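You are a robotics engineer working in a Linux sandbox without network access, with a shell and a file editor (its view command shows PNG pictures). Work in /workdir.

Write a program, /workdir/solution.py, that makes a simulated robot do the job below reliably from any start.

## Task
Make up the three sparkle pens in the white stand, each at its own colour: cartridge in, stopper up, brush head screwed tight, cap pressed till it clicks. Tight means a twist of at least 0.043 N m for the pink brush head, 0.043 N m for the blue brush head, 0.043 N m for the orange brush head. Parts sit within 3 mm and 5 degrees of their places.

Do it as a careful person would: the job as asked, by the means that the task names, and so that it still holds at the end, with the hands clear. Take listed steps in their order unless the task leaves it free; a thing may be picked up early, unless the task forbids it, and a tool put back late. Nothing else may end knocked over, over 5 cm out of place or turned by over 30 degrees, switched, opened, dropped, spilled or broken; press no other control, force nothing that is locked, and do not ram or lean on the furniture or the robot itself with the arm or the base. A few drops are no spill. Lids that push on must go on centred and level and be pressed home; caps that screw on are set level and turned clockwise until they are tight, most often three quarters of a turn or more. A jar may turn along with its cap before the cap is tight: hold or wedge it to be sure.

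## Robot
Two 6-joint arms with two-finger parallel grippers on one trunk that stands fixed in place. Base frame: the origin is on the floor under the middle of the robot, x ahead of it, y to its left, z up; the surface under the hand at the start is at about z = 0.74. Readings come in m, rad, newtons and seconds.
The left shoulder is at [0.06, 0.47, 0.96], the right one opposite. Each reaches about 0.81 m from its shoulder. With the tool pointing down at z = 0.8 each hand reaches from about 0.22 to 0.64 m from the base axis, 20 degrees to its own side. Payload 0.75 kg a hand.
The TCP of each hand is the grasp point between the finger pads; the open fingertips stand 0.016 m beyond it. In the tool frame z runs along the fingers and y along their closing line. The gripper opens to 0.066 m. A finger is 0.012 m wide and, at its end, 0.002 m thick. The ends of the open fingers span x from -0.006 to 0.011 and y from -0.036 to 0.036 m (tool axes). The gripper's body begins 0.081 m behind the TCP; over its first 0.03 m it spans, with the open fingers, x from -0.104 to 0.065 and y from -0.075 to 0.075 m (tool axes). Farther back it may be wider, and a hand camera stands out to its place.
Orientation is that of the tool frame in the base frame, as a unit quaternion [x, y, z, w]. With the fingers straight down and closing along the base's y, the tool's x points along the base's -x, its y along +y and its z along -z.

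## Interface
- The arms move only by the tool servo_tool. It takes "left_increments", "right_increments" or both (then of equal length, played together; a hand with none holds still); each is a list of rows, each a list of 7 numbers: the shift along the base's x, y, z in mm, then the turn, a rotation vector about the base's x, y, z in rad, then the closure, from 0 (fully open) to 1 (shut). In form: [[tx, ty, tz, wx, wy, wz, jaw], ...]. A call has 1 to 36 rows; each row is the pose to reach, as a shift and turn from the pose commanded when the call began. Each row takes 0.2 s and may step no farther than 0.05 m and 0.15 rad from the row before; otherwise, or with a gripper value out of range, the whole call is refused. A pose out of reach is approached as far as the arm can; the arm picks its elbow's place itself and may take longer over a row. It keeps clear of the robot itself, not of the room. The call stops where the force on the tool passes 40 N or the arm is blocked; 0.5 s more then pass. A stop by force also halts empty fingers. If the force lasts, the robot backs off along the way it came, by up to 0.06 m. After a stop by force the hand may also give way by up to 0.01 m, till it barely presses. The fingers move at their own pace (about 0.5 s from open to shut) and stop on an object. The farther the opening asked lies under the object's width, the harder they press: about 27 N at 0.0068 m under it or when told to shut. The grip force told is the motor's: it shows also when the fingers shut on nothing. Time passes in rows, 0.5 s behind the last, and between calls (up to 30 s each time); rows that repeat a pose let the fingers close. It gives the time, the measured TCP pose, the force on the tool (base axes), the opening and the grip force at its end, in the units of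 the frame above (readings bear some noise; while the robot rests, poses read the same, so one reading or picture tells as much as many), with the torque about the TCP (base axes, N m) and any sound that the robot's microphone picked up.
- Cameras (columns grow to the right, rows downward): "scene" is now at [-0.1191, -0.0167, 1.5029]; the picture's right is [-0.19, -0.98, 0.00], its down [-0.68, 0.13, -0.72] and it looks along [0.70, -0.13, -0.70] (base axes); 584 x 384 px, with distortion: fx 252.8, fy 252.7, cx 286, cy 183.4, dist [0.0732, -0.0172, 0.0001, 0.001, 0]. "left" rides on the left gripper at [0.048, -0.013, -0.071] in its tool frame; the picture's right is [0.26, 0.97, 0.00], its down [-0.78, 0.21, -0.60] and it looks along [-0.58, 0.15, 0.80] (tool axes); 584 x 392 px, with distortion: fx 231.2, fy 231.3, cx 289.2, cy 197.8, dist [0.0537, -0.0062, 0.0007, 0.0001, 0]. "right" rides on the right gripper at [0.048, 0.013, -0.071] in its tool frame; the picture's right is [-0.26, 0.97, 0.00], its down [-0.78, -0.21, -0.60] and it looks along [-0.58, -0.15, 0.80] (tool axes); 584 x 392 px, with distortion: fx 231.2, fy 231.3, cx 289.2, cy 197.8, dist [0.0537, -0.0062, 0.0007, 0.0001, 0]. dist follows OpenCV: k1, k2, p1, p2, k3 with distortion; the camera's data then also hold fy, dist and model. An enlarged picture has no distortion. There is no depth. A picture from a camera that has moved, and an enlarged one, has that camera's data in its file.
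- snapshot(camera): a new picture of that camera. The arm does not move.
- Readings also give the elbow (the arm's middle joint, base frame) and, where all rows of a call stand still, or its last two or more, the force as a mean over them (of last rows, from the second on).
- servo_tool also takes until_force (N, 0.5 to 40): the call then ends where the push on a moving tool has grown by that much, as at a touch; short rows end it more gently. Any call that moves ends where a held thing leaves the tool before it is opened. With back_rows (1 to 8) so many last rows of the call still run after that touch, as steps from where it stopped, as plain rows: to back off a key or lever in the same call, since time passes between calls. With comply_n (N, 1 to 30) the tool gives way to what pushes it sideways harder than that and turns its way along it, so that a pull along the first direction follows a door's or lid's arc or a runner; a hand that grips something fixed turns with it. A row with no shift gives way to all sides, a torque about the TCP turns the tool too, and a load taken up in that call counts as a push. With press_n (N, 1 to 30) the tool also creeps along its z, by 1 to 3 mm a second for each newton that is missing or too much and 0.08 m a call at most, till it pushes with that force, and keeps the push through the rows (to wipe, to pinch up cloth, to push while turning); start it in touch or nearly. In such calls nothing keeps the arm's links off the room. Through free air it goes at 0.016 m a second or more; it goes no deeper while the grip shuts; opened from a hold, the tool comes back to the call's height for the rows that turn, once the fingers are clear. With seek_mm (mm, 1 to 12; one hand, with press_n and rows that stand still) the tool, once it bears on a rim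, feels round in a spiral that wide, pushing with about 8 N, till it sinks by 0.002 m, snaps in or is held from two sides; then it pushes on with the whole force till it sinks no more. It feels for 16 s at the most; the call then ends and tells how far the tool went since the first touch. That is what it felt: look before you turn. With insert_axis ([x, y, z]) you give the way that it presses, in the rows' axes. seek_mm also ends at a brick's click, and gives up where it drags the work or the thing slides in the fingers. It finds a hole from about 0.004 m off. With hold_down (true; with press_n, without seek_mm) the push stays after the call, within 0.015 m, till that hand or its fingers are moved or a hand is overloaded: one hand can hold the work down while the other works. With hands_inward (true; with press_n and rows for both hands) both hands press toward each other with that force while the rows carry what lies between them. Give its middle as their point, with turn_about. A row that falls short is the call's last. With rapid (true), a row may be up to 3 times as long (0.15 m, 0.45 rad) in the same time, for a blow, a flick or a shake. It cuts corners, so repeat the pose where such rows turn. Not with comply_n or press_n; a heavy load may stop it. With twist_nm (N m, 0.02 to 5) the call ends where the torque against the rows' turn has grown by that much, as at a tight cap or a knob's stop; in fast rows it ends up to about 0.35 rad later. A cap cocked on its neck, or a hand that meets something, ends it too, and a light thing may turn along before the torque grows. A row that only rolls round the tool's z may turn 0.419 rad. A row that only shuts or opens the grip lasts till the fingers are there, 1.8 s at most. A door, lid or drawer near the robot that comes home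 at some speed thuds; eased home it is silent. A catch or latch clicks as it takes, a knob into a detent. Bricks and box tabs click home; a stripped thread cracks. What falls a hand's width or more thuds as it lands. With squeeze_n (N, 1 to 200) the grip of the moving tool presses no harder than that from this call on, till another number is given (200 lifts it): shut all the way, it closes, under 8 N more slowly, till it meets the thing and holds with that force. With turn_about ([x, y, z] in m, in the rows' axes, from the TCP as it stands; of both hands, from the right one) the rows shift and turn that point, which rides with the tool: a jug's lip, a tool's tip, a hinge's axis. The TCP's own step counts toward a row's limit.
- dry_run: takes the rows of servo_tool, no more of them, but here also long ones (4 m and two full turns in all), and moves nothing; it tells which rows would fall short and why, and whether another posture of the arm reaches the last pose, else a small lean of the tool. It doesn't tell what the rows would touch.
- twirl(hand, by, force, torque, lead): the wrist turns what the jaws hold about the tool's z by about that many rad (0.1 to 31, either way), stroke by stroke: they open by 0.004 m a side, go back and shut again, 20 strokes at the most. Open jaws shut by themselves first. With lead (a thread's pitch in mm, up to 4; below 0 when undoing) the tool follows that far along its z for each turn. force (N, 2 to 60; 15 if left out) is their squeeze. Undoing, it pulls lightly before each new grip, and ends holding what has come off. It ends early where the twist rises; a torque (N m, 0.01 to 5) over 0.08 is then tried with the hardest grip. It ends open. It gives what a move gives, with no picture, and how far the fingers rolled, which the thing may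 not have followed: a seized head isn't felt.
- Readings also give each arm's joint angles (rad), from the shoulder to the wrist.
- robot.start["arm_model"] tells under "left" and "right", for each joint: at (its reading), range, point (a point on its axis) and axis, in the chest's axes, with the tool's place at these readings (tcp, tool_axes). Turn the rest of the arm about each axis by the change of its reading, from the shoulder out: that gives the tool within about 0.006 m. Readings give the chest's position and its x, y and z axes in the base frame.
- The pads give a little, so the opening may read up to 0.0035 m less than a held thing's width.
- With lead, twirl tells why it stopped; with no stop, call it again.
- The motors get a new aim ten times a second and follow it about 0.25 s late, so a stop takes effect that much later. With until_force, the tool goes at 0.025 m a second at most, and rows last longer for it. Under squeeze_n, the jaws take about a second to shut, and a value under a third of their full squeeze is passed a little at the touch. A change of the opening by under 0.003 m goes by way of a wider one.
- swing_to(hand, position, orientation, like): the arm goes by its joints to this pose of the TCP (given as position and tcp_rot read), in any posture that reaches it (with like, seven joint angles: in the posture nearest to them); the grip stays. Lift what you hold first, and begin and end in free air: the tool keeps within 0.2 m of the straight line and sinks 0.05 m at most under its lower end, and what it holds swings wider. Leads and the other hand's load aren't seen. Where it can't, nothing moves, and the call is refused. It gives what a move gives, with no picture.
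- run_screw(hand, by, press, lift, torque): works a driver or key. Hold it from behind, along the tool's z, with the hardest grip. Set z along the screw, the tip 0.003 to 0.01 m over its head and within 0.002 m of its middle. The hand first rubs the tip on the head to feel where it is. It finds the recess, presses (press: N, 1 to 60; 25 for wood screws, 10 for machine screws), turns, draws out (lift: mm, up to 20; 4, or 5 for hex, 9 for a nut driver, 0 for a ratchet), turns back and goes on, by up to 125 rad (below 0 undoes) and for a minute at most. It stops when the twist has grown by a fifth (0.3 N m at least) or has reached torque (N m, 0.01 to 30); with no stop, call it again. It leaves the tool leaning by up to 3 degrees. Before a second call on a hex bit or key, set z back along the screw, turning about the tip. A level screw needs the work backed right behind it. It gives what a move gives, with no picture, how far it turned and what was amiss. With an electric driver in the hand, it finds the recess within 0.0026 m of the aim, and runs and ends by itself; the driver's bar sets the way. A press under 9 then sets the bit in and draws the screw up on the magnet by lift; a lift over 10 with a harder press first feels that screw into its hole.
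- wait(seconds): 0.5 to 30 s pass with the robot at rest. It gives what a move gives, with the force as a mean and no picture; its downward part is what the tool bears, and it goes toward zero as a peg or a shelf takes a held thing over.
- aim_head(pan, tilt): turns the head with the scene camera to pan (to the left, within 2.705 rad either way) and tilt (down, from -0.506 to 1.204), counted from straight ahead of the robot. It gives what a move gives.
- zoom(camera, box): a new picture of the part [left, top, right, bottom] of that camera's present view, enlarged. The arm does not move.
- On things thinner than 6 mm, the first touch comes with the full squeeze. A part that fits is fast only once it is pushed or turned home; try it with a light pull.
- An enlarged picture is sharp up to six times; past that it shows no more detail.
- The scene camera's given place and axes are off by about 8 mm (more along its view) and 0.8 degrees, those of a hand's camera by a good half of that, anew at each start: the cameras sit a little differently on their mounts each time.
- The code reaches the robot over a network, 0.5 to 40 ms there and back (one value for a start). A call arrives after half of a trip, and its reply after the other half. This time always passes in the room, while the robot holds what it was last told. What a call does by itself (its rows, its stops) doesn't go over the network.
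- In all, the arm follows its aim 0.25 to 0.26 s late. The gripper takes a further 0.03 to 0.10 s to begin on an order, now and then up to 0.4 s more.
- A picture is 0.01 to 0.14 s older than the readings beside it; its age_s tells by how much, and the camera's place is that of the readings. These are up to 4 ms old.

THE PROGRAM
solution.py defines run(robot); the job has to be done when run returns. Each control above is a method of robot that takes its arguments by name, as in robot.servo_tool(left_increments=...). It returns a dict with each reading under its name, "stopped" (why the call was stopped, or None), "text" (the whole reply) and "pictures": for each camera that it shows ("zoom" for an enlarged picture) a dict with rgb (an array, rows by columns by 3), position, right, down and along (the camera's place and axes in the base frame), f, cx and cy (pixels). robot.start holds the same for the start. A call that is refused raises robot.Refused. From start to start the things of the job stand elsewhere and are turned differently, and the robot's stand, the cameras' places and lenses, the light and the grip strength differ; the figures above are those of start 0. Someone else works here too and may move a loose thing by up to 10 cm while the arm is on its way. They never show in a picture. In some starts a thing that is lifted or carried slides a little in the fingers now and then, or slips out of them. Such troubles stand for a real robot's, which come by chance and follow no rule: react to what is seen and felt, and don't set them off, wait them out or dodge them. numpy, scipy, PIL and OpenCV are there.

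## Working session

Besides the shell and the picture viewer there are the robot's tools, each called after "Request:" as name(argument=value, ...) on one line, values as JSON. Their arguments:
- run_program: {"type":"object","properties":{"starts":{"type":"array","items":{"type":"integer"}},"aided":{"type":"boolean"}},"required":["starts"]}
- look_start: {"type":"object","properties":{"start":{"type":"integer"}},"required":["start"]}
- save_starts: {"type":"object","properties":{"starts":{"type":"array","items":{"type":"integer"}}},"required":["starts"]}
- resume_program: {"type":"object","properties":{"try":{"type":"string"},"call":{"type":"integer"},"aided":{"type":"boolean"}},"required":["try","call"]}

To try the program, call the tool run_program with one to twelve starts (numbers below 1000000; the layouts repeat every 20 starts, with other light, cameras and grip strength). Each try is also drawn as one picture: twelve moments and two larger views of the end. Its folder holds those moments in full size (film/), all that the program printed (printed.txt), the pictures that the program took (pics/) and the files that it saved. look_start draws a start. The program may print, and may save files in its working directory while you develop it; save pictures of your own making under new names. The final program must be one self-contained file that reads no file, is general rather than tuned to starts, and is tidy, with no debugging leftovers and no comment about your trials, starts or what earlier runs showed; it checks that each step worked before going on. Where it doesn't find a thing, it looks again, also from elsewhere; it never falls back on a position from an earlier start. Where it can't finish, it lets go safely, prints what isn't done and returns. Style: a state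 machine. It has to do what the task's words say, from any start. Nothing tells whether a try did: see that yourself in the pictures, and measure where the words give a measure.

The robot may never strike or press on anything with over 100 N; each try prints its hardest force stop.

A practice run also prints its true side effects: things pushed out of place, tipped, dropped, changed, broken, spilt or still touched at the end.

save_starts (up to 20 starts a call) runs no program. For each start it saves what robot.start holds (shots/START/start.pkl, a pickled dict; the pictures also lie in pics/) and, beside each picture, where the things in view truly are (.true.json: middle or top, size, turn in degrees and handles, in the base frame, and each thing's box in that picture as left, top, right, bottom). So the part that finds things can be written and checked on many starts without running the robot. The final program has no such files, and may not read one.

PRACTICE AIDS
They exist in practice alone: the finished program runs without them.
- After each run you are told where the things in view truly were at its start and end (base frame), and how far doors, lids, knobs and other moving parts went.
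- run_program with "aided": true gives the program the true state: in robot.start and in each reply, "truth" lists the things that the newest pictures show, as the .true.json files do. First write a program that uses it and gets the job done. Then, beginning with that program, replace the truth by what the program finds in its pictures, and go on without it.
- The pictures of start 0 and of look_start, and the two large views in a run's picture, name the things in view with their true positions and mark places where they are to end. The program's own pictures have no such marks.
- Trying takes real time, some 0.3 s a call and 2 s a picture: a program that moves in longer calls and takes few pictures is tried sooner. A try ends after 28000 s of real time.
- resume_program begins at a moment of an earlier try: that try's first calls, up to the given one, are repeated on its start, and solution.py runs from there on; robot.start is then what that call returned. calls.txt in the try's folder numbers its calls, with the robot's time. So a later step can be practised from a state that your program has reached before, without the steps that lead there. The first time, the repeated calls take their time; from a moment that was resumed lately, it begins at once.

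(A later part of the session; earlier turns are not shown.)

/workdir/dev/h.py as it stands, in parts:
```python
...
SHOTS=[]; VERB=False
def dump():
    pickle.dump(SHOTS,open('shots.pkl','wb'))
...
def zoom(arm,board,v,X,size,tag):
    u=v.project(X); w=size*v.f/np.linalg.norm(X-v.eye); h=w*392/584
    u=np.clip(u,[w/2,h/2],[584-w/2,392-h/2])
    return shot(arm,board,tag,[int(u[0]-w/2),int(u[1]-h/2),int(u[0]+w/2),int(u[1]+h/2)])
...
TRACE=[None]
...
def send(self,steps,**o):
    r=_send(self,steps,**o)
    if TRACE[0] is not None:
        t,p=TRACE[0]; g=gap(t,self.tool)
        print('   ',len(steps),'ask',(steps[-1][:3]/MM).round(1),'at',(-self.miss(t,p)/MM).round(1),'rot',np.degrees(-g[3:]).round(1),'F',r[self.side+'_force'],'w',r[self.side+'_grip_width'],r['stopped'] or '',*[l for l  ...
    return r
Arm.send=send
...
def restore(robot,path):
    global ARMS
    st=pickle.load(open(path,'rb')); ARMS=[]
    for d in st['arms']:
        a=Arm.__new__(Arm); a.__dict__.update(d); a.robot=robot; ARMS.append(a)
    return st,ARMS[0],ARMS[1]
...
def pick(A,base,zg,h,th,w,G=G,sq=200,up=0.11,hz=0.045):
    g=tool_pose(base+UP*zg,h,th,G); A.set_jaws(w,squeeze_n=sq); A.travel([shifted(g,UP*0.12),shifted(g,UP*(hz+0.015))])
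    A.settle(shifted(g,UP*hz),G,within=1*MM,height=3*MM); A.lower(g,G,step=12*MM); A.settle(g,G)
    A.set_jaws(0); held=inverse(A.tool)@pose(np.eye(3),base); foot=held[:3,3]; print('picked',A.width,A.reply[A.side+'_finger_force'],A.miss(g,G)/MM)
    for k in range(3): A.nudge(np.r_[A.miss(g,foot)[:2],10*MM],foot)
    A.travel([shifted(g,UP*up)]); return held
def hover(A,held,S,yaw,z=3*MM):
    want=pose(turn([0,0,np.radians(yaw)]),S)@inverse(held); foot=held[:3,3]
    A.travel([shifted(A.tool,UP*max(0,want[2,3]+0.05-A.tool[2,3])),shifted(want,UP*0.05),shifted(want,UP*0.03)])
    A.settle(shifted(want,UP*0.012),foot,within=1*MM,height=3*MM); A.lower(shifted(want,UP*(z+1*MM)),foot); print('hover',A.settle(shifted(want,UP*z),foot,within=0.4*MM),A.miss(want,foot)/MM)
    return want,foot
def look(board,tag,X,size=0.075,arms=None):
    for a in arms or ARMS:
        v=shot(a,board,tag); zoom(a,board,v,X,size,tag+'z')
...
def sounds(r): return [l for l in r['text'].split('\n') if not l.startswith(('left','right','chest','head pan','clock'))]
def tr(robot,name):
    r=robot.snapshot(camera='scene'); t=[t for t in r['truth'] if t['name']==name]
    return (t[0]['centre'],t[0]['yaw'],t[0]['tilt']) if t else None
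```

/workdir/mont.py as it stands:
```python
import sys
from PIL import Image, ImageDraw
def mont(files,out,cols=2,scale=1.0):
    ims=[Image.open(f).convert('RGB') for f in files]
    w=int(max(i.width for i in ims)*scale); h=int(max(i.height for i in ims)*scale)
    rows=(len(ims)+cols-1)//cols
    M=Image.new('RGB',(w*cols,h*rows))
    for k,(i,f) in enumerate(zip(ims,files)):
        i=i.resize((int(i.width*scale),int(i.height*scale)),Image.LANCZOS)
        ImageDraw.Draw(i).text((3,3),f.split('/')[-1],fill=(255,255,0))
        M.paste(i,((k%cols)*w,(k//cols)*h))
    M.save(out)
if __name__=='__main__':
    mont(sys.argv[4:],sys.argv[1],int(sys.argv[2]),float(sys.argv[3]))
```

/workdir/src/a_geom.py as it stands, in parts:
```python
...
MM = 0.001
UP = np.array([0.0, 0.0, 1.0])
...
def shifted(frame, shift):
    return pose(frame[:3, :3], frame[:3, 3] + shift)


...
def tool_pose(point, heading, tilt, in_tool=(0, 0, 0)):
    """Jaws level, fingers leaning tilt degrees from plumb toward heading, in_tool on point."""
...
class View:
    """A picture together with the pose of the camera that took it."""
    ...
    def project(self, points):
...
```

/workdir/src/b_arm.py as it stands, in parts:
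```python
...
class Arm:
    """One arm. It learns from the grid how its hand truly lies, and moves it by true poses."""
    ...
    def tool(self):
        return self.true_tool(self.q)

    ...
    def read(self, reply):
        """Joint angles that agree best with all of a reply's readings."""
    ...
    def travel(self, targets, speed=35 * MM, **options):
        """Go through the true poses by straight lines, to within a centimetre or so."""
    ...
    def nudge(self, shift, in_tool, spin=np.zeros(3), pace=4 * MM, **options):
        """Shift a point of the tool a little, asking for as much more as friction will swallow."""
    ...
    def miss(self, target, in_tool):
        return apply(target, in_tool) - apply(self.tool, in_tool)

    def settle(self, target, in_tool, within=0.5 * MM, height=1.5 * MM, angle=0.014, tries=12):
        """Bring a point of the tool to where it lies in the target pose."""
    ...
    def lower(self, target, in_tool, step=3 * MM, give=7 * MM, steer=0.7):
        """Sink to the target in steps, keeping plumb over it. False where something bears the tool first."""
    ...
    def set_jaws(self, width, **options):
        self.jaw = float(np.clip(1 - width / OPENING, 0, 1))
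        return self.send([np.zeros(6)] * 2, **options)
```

Request:
resume_program(try="016_start0", call=224, aided=true)

```text
start 0: the program ran to its end; ended at 410 s after 169 calls; force stops 0; side effects: none; picture: runs/019_start0/film.png
truly, at the start (base frame, m): pink pen barrel middle [0.52, 0.28, 0.797], turned -90.0 degrees; pink ink cartridge middle [0.39, 0.225, 0.793], turned -90.0 degrees; blue pen barrel middle [0.52, 0.225, 0.797], turned -76.0 degrees; blue ink cartridge middle [0.39, 0.335, 0.793], turned -90.0 degrees; orange pen barrel middle [0.52, 0.335, 0.797], turned -110.0 degrees; orange ink cartridge middle [0.39, 0.28, 0.793], turned -90.0 degrees; pink brush head middle [0.431, -0.209, 0.776], turned -116.0 degrees; pink brush cap middle [0.352, -0.178, 0.77], turned -11.0 degrees; blue brush head middle [0.524, -0.039, 0.776], turned 66.0 degrees; blue brush cap middle [0.342, -0.25, 0.77], turned -121.0 degrees; orange brush head middle [0.476, -0.133, 0.776], turned 12.0 degrees; orange brush cap middle [0.345, -0.04, 0.77], turned 142.0 degrees; pen stand middle [0.49, 0.07, 0.767], turned -90.0 degrees; black project board middle [0.45, 0.07, 0.756], turned -90.0 degrees
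truly, at the end (base frame, m): pink pen barrel middle [0.52, 0.28, 0.797], turned -90.0 degrees; pink ink cartridge middle [0.39, 0.225, 0.793], turned -90.0 degrees; blue pen barrel middle [0.52, 0.225, 0.797], turned -76.0 degrees; blue ink cartridge middle [0.39, 0.335, 0.793], turned -90.0 degrees; orange pen barrel middle [0.49, 0.019, 0.803], turned -153.0 degrees; pink brush head middle [0.431, -0.209, 0.776], turned -116.0 degrees; pink brush cap middle [0.352, -0.178, 0.77], turned -11.0 degrees; blue brush head middle [0.524, -0.039, 0.776], turned 66.0 degrees; blue brush cap middle [0.342, -0.25, 0.77], turned -121.0 degrees; orange brush head middle [0.49, 0.019, 0.864], turned -123.0 degrees; orange brush cap middle [0.345, -0.04, 0.77], turned 142.0 degrees; pen stand middle [0.49, 0.069, 0.767], turned -90.0 degrees; black project board middle [0.45, 0.07, 0.756], turned -90.0 degrees; sparkle pen leaflet middle [0.775, 0.155, 0.873], turned -100.0 degrees; address label middle [0.576, 0.51, 0.815], turned -90.0 degrees
0 0.0177 [ 0.4  0.8 -3.7] 0.05  [ 0.2 -0.   1. ] 0.05  [ 0.2 -1.6  2.1] 0.25  [-0.4 -1.3 -2. ] 0.72  ([0.491, 0.019, 0.869], -55.0, 0)
1 0.0176 [2.4 0.7 2.9] 0.07  [2.3 1.  2.6] 0.06  [ 1.3 -3.   2.6] 0.33  [ 3.6 -1.8  1.7] 0.86  ([0.491, 0.02, 0.868], -123.0, 0)
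2 0.0182 [ 0.2  0.5 -0.4] 0.1  [-0.2 -0.2 -0.7] 0.05  [-0.6 -1.4  2.1] 0.33  [ 0.1 -2.  -0.6] 0.8  ([0.491, 0.019, 0.868], 163.0, 0)
3 0.0176 [-0.2 -1.3 -0.6] 0.1  [ 0.3  0.  -0.7] 0.04  [ 0.2 -0.7  2.8] 0.31  [-0.7 -1.7 -1.5] 0.78  ([0.491, 0.019, 0.867], 90.0, 0)
4 0.0179 [ 0.4 -0.6  0.1] 0.12  [ 0.3 -0.2 -0.1] 0.03  [ 0.3 -2.9  0.1] 0.31  [ 1.8 -2.4 -1.3] 0.77  ([0.49, 0.019, 0.867], 28.0, 0)
5 0.0177 [ 0.3  1.9 -0.8] 0.1  [ 0.3 -0.  -1.1] 0.07  [-0.2 -2.   2.6] 0.23  [ 1.1 -1.3 -1.2] 0.8  ([0.49, 0.019, 0.867], -48.0, 0)
6 0.0175 [-0.4 -0.1 -0.4] 0.07  [-0.1  0.1 -0.7] 0.05  [-0.8 -1.2  1. ] 0.29  [ 0.9 -1.5 -1.2] 0.79  ([0.49, 0.019, 0.866], -122.0, 0)
7 0.0176 [2.1 1.9 5.8] 0.07  [1.3 0.7 5.2] 0.03  [ 3.2 -1.3  4.6] 0.31  [ 2.5 -2.6  2.5] 0.83  ([0.49, 0.019, 0.866], 169.0, 0)
8 0.0178 [-0.1  1.3 -0.7] 0.04  [-0.2  0.6 -1.1] 0.06  [-1.3 -1.8  2.1] 0.33  [ 1.2 -0.9 -1.1] 0.81  ([0.49, 0.019, 0.865], 91.0, 0)
9 0.0183 [-0.6  0.2 -0.7] 0.08  [ 0.2  0.2 -0.8] 0.05  [-0.3 -1.8  1.9] 0.35  [-0.1 -2.4 -1.1] 0.79  ([0.49, 0.019, 0.865], 22.0, 0)
10 0.0178 [-0.7  1.   1. ] 0.07  [0.2 0.7 0.7] 0.08  [ 0.5 -2.4  0.6] 0.31  [ 2.2 -2.5  0.2] 0.85  ([0.49, 0.02, 0.865], -53.0, 0)
11 0.0176 [-0.2  0.8 -1.3] 0.1  [ 0.2  0.  -2.1] 0.0  [ 0.5 -2.2  3.4] 0.32  [ 0.2 -1.5 -2.2] 0.77  ([0.49, 0.019, 0.864], -123.0, 0)
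```

```bash
cd /workdir; R=$(ls -d runs/* | tail -1); python3 mont.py v/a.png 6 0.42 $(ls $R/pics/*zoom.png | tail -12)
```

```text
(no output)
```

View /workdir/v/a.png

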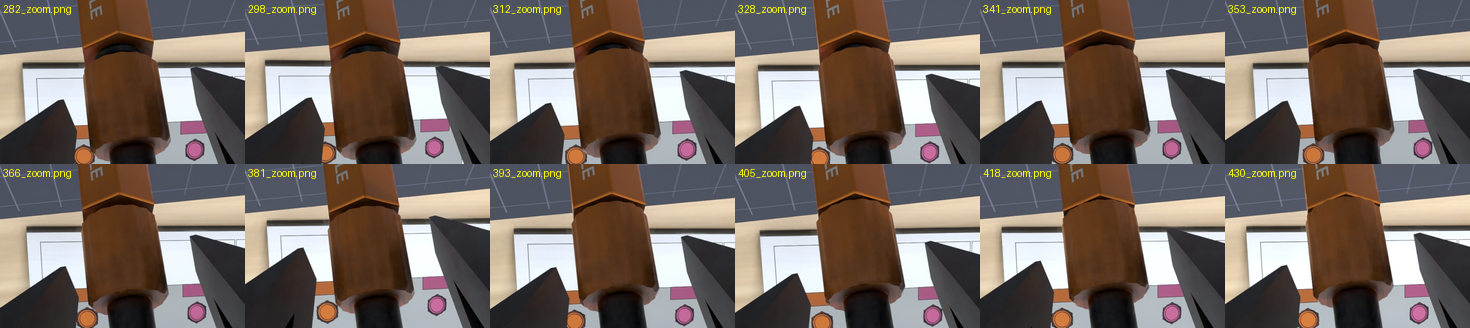

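```bash
cd /workdir; tail -1 runs/019_start0/calls.txt; cat > dev/e13.py <<'E'
def run(robot):
    st,L,R=restore(robot,'/workdir/runs/016_start0/head.pkl'); N,board=st['N'],st['board']; R.set_jaws(0.034)
    L.send([np.zeros(6)]); Gh=np.array([5,0,9])*MM; th=35; X=N+UP*0.007
    arc=lambda a,b:[tool_pose(X,h,th,Gh) for h in np.linspace(a,b,int(abs(a-b)/6)+2)[1:]]
    R.travel(arc(10,50)); 
    for k,sq in enumerate([3,3,3,4,6,6,9,12,16,20,27,27]):
        g=tool_pose(X,90,th,Gh); R.travel(arc(50,90))
        R.settle(g,Gh,within=0.8*MM,tries=5); R.set_jaws(0,squeeze_n=sq); out=[]; ff=R.reply['right_finger_force']
        for h in (90,80,70,60):
            R.travel(arc(h,h-10)); r=R.reply
            out.append(f"{r['right_torque'][2]} {sounds(r) or ''}")
        w=R.width; y=tr(robot,'orange brush head'),tr(robot,'orange pen barrel'); R.set_jaws(0.032); print(sq,ff,w,*out,y,tr(robot,'orange brush head')[1])
    look(board,'turn',N,0.06,[R])
E
cat src/a_geom.py src/b_arm.py dev/h.py dev/e13.py > solution.py
```

```text
393 409.6 s zoom
```

Request:
resume_program(try="019_start0", call=393, aided=true)

```text
start 0: the program ran to its end; ended at 572 s after 173 calls; force stops 0; side effects: none; picture: runs/020_start0/film.png
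truly, at the start (base frame, m): pink pen barrel middle [0.52, 0.28, 0.797], turned -90.0 degrees; pink ink cartridge middle [0.39, 0.225, 0.793], turned -90.0 degrees; blue pen barrel middle [0.52, 0.225, 0.797], turned -76.0 degrees; blue ink cartridge middle [0.39, 0.335, 0.793], turned -90.0 degrees; orange pen barrel middle [0.52, 0.335, 0.797], turned -110.0 degrees; orange ink cartridge middle [0.39, 0.28, 0.793], turned -90.0 degrees; pink brush head middle [0.431, -0.209, 0.776], turned -116.0 degrees; pink brush cap middle [0.352, -0.178, 0.77], turned -11.0 degrees; blue brush head middle [0.524, -0.039, 0.776], turned 66.0 degrees; blue brush cap middle [0.342, -0.25, 0.77], turned -121.0 degrees; orange brush head middle [0.476, -0.133, 0.776], turned 12.0 degrees; orange brush cap middle [0.345, -0.04, 0.77], turned 142.0 degrees; pen stand middle [0.49, 0.07, 0.767], turned -90.0 degrees; black project board middle [0.45, 0.07, 0.756], turned -90.0 degrees
truly, at the end (base frame, m): pink pen barrel middle [0.52, 0.28, 0.797], turned -90.0 degrees; pink ink cartridge middle [0.39, 0.225, 0.793], turned -90.0 degrees; blue pen barrel middle [0.52, 0.225, 0.797], turned -76.0 degrees; blue ink cartridge middle [0.39, 0.335, 0.793], turned -90.0 degrees; orange pen barrel middle [0.49, 0.02, 0.803], turned -150.0 degrees; pink brush head middle [0.431, -0.209, 0.776], turned -116.0 degrees; pink brush cap middle [0.352, -0.178, 0.77], turned -11.0 degrees; blue brush head middle [0.524, -0.039, 0.776], turned 66.0 degrees; blue brush cap middle [0.342, -0.25, 0.77], turned -121.0 degrees; orange brush head middle [0.49, 0.02, 0.864], turned -158.0 degrees; orange brush cap middle [0.345, -0.04, 0.77], turned 142.0 degrees; pen stand middle [0.49, 0.07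, 0.767], turned -90.0 degrees; black project board middle [0.45, 0.07, 0.756], turned -90.0 degrees; sparkle pen leaflet middle [0.775, 0.155, 0.873], turned -100.0 degrees
3 2.6 0.0177 0.1  0.11  0.1  0.01  (([0.49, 0.019, 0.864], -145.0, 0), ([0.49, 0.019, 0.803], -154.0, 0)) -145.0
3 3.6 0.0177 0.14  0.12  0.1  0.02  (([0.49, 0.02, 0.871], -147.0, 0), ([0.49, 0.02, 0.809], -154.0, 0)) -144.0
3 3.6 0.0177 0.08  0.08  0.12  0.04  (([0.491, 0.02, 0.865], -147.0, 0), ([0.49, 0.02, 0.803], -153.0, 0)) -145.0
4 5.2 0.0176 0.1  0.11  0.04  0.04  (([0.489, 0.019, 0.864], -146.0, 1), ([0.49, 0.019, 0.803], -153.0, 1)) -146.0
6 7.8 0.0181 0.12  0.07  0.12  0.1  (([0.49, 0.019, 0.864], -162.0, 0), ([0.49, 0.019, 0.803], -154.0, 0)) -161.0
6 7.0 0.0178 0.11  0.1  0.1  0.05  (([0.489, 0.018, 0.864], -161.0, 1), ([0.489, 0.019, 0.803], -153.0, 1)) -158.0
9 7.2 0.0177 0.18  0.11  0.16  0.06  (([0.49, 0.02, 0.864], -163.0, 0), ([0.49, 0.02, 0.803], -155.0, 0)) -161.0
12 10.4 0.0175 0.18  0.07  0.14  0.15  (([0.486, 0.018, 0.865], -163.0, 2), ([0.488, 0.019, 0.804], -155.0, 2)) -158.0
16 15.3 0.0171 0.19  0.09  0.17  0.17  (([0.488, 0.018, 0.864], -163.0, 2), ([0.489, 0.019, 0.803], -155.0, 2)) -158.0
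20 18.2 0.0172 0.22  0.11  0.22  0.17  (([0.49, 0.02, 0.865], -164.0, 0), ([0.49, 0.02, 0.804], -156.0, 0)) -158.0
27 26.9 0.0173 0.26  0.18  0.25  0.26  (([0.489, 0.019, 0.864], -165.0, 0), ([0.49, 0.02, 0.803], -157.0, 0)) -156.0
27 27.4 0.0164 0.24  0.18  0.25  0.26  (([0.487, 0.018, 0.864], -165.0, 2), ([0.489, 0.019, 0.803], -157.0, 2)) -158.0
```

```bash
cd /workdir; python3 - <<'E'
s=open('dev/h.py').read()
s=s.replace("""*[l for l in r['text'].split('\\n') if 'sound' in l.lower() or 'hear' in l.lower()]""","*sounds(r)").replace("r['stopped'] or '',*sounds","*sounds")
open('dev/h.py','w').write(s)
E
cat > dev/e14.py <<'E'
def run(robot):
    st,L,R=restore(robot,'/workdir/runs/016_start0/head.pkl'); N,board,T=st['N'],st['board'],st['T']; R.set_jaws(0.034)
    L.send([np.zeros(6)]); base=lambda n:T[n]*[1,1,0]+UP*0.752
    R.travel([shifted(R.tool,UP*0.07)]); L.travel([shifted(L.tool,UP*0.02)])
    held=pick(R,base('orange brush cap'),0.026,45,28,0.032,G=np.array([5,0,7])*MM,up=0.17)
    C=N+UP*0.040+[0,-0.0005,0]
    want,foot=hover(R,held,C,5); look(board,'hover',C); TRACE[0]=want,foot
    print('lower',R.lower(shifted(want,-UP*0.032),foot,step=3*MM,steer=0.5,give=6*MM)); look(board,'on',C-UP*0.02)
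    for k in range(14):
        R.send([np.r_[0.5*R.miss(want,foot)[:2],-3*MM,0,0,0]])
        if sounds(R.reply): print(R.reply.keys()); break
    look(board,'pressed',C-UP*0.02); print(tr(robot,'orange brush cap'))
    R.nudge(UP*MM,foot); R.set_jaws(0.034); TRACE[0]=None;R.travel([shifted(R.tool,UP*0.05)]);  look(board,'free',C-UP*0.02)
    dump()
E
cat src/a_geom.py src/b_arm.py dev/h.py dev/e14.py > solution.py
```

```text
(no output)
```

Request:
resume_program(try="020_start0", call=566, aided=true)

```text
start 0: the program ran to its end; ended at 643 s after 91 calls; force stops 0; side effects: none; picture: runs/021_start0/film.png
truly, at the start (base frame, m): pink pen barrel middle [0.52, 0.28, 0.797], turned -90.0 degrees; pink ink cartridge middle [0.39, 0.225, 0.793], turned -90.0 degrees; blue pen barrel middle [0.52, 0.225, 0.797], turned -76.0 degrees; blue ink cartridge middle [0.39, 0.335, 0.793], turned -90.0 degrees; orange pen barrel middle [0.52, 0.335, 0.797], turned -110.0 degrees; orange ink cartridge middle [0.39, 0.28, 0.793], turned -90.0 degrees; pink brush head middle [0.431, -0.209, 0.776], turned -116.0 degrees; pink brush cap middle [0.352, -0.178, 0.77], turned -11.0 degrees; blue brush head middle [0.524, -0.039, 0.776], turned 66.0 degrees; blue brush cap middle [0.342, -0.25, 0.77], turned -121.0 degrees; orange brush head middle [0.476, -0.133, 0.776], turned 12.0 degrees; orange brush cap middle [0.345, -0.04, 0.77], turned 142.0 degrees; pen stand middle [0.49, 0.07, 0.767], turned -90.0 degrees; black project board middle [0.45, 0.07, 0.756], turned -90.0 degrees
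truly, at the end (base frame, m): pink pen barrel middle [0.52, 0.28, 0.797], turned -90.0 degrees; pink ink cartridge middle [0.39, 0.225, 0.793], turned -90.0 degrees; blue pen barrel middle [0.52, 0.225, 0.797], turned -76.0 degrees; blue ink cartridge middle [0.39, 0.335, 0.793], turned -90.0 degrees; orange pen barrel middle [0.49, 0.02, 0.803], turned -149.0 degrees; pink brush head middle [0.431, -0.209, 0.776], turned -115.0 degrees; pink brush cap middle [0.352, -0.178, 0.77], turned -11.0 degrees; blue brush head middle [0.524, -0.039, 0.776], turned 66.0 degrees; blue brush cap middle [0.342, -0.25, 0.77], turned -121.0 degrees; orange brush head middle [0.49, 0.02, 0.864], turned -157.0 degrees; orange brush cap middle [0.49, 0.02, 0.878], turned 151.0 degrees; pen stand middle [0.49, 0.07, 0.767], turned -90.0 degrees; black project board middle [0.45, 0.07, 0.756], turned -90.0 degrees; sparkle pen leaflet middle [0.775, 0.155, 0.873], turned -100.0 degrees
-3.3] at [ -5.1   2.9 -12. ] rot [ 1.1 -0.3  0.4] F [4.4, 4.8, 1.7] w 0.0157
    2 ask [ 6.7 -5.5 -5.9] at [ -4.    0.8 -18.5] rot [ 1.  -0.4  0.9] F [5.7, 5.5, 1.4] w 0.0157
    1 ask [ 1.5 -0.9 -7.7] at [ -2.    0.7 -20.2] rot [ 1.3 -0.6  0.8] F [1.7, 0.9, 2.9] w 0.0157
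    1 ask [ 0.9 -0.5 -4. ] at [ -1.3   0.8 -22.8] rot [ 1.4 -0.7  1. ] F [0.1, 0.4, 2.9] w 0.0157
    1 ask [ 0.6 -0.4 -3. ] at [ -0.9   0.7 -25.8] rot [ 1.3 -0.6  1. ] F [-0.1, -1.2, 2.1] w 0.0157
    1 ask [ 0.4 -0.4 -3. ] at [  0.1   1.7 -26.4] rot [ 1.7 -0.9  1. ] F [3.8, 2.7, 4.4] w 0.0157
    1 ask [ 0.  -0.8 -2.5] at [  0.2   1.9 -27.4] rot [ 2.1 -1.2  0.9] F [5.5, 6.0, 7.9] w 0.0157
    1 ask [-0.1 -1.  -3. ] at [  0.7   2.3 -27.6] rot [ 2.3 -1.4  0.9] F [4.8, 4.8, 8.4] w 0.0157
    1 ask [-0.4 -1.2 -3. ] at [  1.5   1.1 -28.2] rot [ 2.5 -1.6  0.9] F [4.5, 5.5, 10.1] w 0.0157 heard: snap
lower False
    1 ask [-0.7 -0.6 -3. ] at [  1.8   1.  -28.3] rot [ 2.8 -1.8  0.8] F [4.6, 4.4, 10.0] w 0.0157
    1 ask [-0.9 -0.5 -3. ] at [  2.    0.9 -28.3] rot [ 3.1 -2.1  0.9] F [4.7, 4.5, 10.8] w 0.0157
    1 ask [-1.  -0.4 -3. ] at [  2.6   1.4 -28.4] rot [ 3.3 -2.3  0.9] F [3.1, 4.3, 12.4] w 0.0157
    1 ask [-1.3 -0.7 -3. ] at [  2.3   1.  -28.3] rot [ 3.6 -2.5  0.8] F [4.7, 4.5, 13.6] w 0.0157
    1 ask [-1.2 -0.5 -3. ] at [  2.3   0.4 -28.2] rot [ 3.9 -2.9  0.8] F [3.1, 4.8, 15.7] w 0.0157
    1 ask [-1.1 -0.2 -3. ] at [  2.5   0.6 -28.2] rot [ 4.1 -3.   0.8] F [4.4, 4.1, 15.9] w 0.0157
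    1 ask [-1.2 -0.3 -3. ] at [  2.4   0.3 -28.3] rot [ 4.3 -3.2  0.7] F [3.5, 3.8, 16.3] w 0.0157
    1 ask [-1.2 -0.2 -3. ] at [  2.9   0.8 -28.3] rot [ 4.6 -3.6  0.7] F [3.6, 3.9, 17.7] w 0.0157
    1 ask [-1.4 -0.4 -3. ] at [  3.4   1.2 -28.4] rot [ 4.9 -3.8  0.7] F [5.2, 3.8, 19.6] w 0.0157
    1 ask [-1.7 -0.6 -3. ] at [  3.6   1.2 -28.9] rot [ 5.1 -4.1  0.7] F [5.1, 4.3, 20.1] w 0.0157
    1 ask [-1.8 -0.6 -3. ] at [  3.3   1.  -28.9] rot [ 5.4 -4.4  0.7] F [5.9, 4.8, 21.0] w 0.0157
    1 ask [-1.7 -0.5 -3. ] at [  3.5   1.1 -29. ] rot [ 5.7 -4.6  0.6] F [6.1, 5.3, 21.5] w 0.0157
    1 ask [-1.7 -0.5 -3. ] at [  3.7   1.  -29.5] rot [ 5.9 -4.8  0.4] F [6.3, 4.7, 23.2] w 0.0157
    1 ask [-1.9 -0.5 -3. ] at [  2.6   0.  -31.4] rot [ 6.1 -5.   0.3] F [6.8, 6.5, 22.8] w 0.0158
([0.488, 0.019, 0.878], 152.0, 1)
    1 ask [-0.2 -0.2  0.9] at [  2.2  -0.2 -31.7] rot [ 6.  -5.   0.4] F [5.3, 3.7, 22.4] w 0.0157
    2 ask [0. 0. 0.] at [-17.6 -12.9 -79.9] rot [ 1.2 -0.5  0.9] F [-0.5, 0.7, 1.5] w 0.0339
```

```bash
cd /workdir; R=$(ls -d runs/* | tail -1); python3 mont.py v/a.png 4 0.62 $(ls $R/pics/*zoom.png | tail -8)
```

```text
(no output)
```

View /workdir/v/a.png

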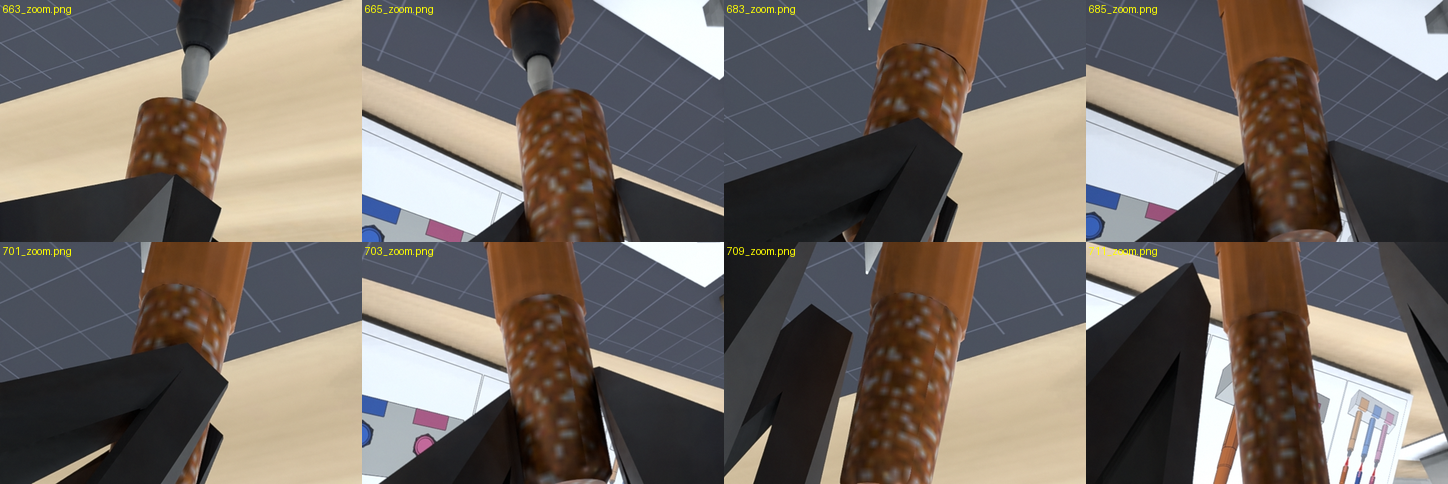

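```bash
cd /workdir; head -9 runs/021_start0/printed.txt; cat runs/021_start0/printed.txt | grep -n dict_keys
```

```text
picked 0.0157 26.7 [ 2.22 -1.42  0.59]
hover True [-0.12  0.06 -1.56]
    1 ask [-0.1  0.  -3.3] at [0.5 0.4 1.4] rot [ 0.8 -0.  -0. ] F [9.3, 8.3, 2.5] w 0.0157
    1 ask [-0.2 -0.2 -2.7] at [-0.  -0.   0.1] rot [ 0.9 -0.1 -0. ] F [9.5, 7.6, 4.1] w 0.0157
    1 ask [-0.  -0.  -3.7] at [ 0.2  0.6 -1.2] rot [ 1.1 -0.3 -0. ] F [9.0, 6.7, 4.2] w 0.0157
    1 ask [-0.1 -0.3 -3. ] at [ 0.5  0.6 -2.3] rot [ 1.3 -0.3 -0.1] F [9.4, 5.8, 4.9] w 0.0157
    1 ask [-0.2 -0.3 -2.7] at [ 0.2 -0.  -5.8] rot [ 1.3 -0.3 -0.2] F [10.8, 6.0, 3.9] w 0.0157
    1 ask [-0.1 -0.1 -3.8] at [ 0.8 -0.3 -7.6] rot [ 1.4 -0.4 -0.2] F [9.4, 5.0, 4.6] w 0.0157
    1 ask [-0.4  0.1 -3.3] at [ -5.1   2.9 -12. ] rot [ 1.1 -0.3  0.4] F [4.4, 4.8, 1.7] w 0.0157
```

```bash
cd /workdir; cat > dev/e15.py <<'E'
def run(robot):
    global ARMS
    L,R=ARMS=Arm(robot,'left'),Arm(robot,'right')
    T={t['name']:np.array(t['centre']) for t in robot.start['truth'] if 'centre' in t}
    for a,s in((L,1),(R,-1)): a.travel([shifted(a.tool,UP*(1.05-a.tool[2,3])),tool_pose(np.array([0.26,s*0.50,1.05]),0,0)])
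    robot.aim_head(pan=0,tilt=0.85)
    def keep(tag,r,k): SHOTS.append(dict(tag=tag,view=dict(View(r['pictures'][k]).__dict__),truth=r.get('truth'))); return View(r['pictures'][k])
    r=robot.snapshot(camera='scene'); v=keep('scene',r,'scene'); S=[np.array(t['centre']) for t in r['truth'] if t['name']=='pen stand'][0]
    for tag,dy,size in(('board',0,0.80),('lefthalf',0.17,0.42),('righthalf',-0.19,0.42)):
        X=S+[-0.04,dy,0]; u=v.project(X); w=size*v.f/np.linalg.norm(X-v.eye)*1.15; h=w*384/584; u=np.clip(u,[w/2,h/2],[584-w/2,384-h/2])
        keep(tag,robot.zoom(camera='scene',box=[int(u[0]-w/2),int(u[1]-h/2),int(u[0]+w/2),int(u[1]+h/2)]),'zoom')
    for a,s in((L,1),(R,-1)):
        a.travel([tool_pose(S*[1,1,0]+[-0.08,s*0.08,0.95],-s*40,5)]); keep(a.side,robot.snapshot(camera=a.side),a.side)
        a.travel([tool_pose(S*[1,1,0]+[-0.08,s*0.20,0.92],s*5,10)]); keep(a.side+'2',robot.snapshot(camera=a.side),a.side)
        a.travel([tool_pose(np.array([0.26,s*0.50,1.05]),0,0)])
    dump()
E
cat src/a_geom.py src/b_arm.py dev/h.py dev/e15.py > solution.py
```

```text
(no output)
```

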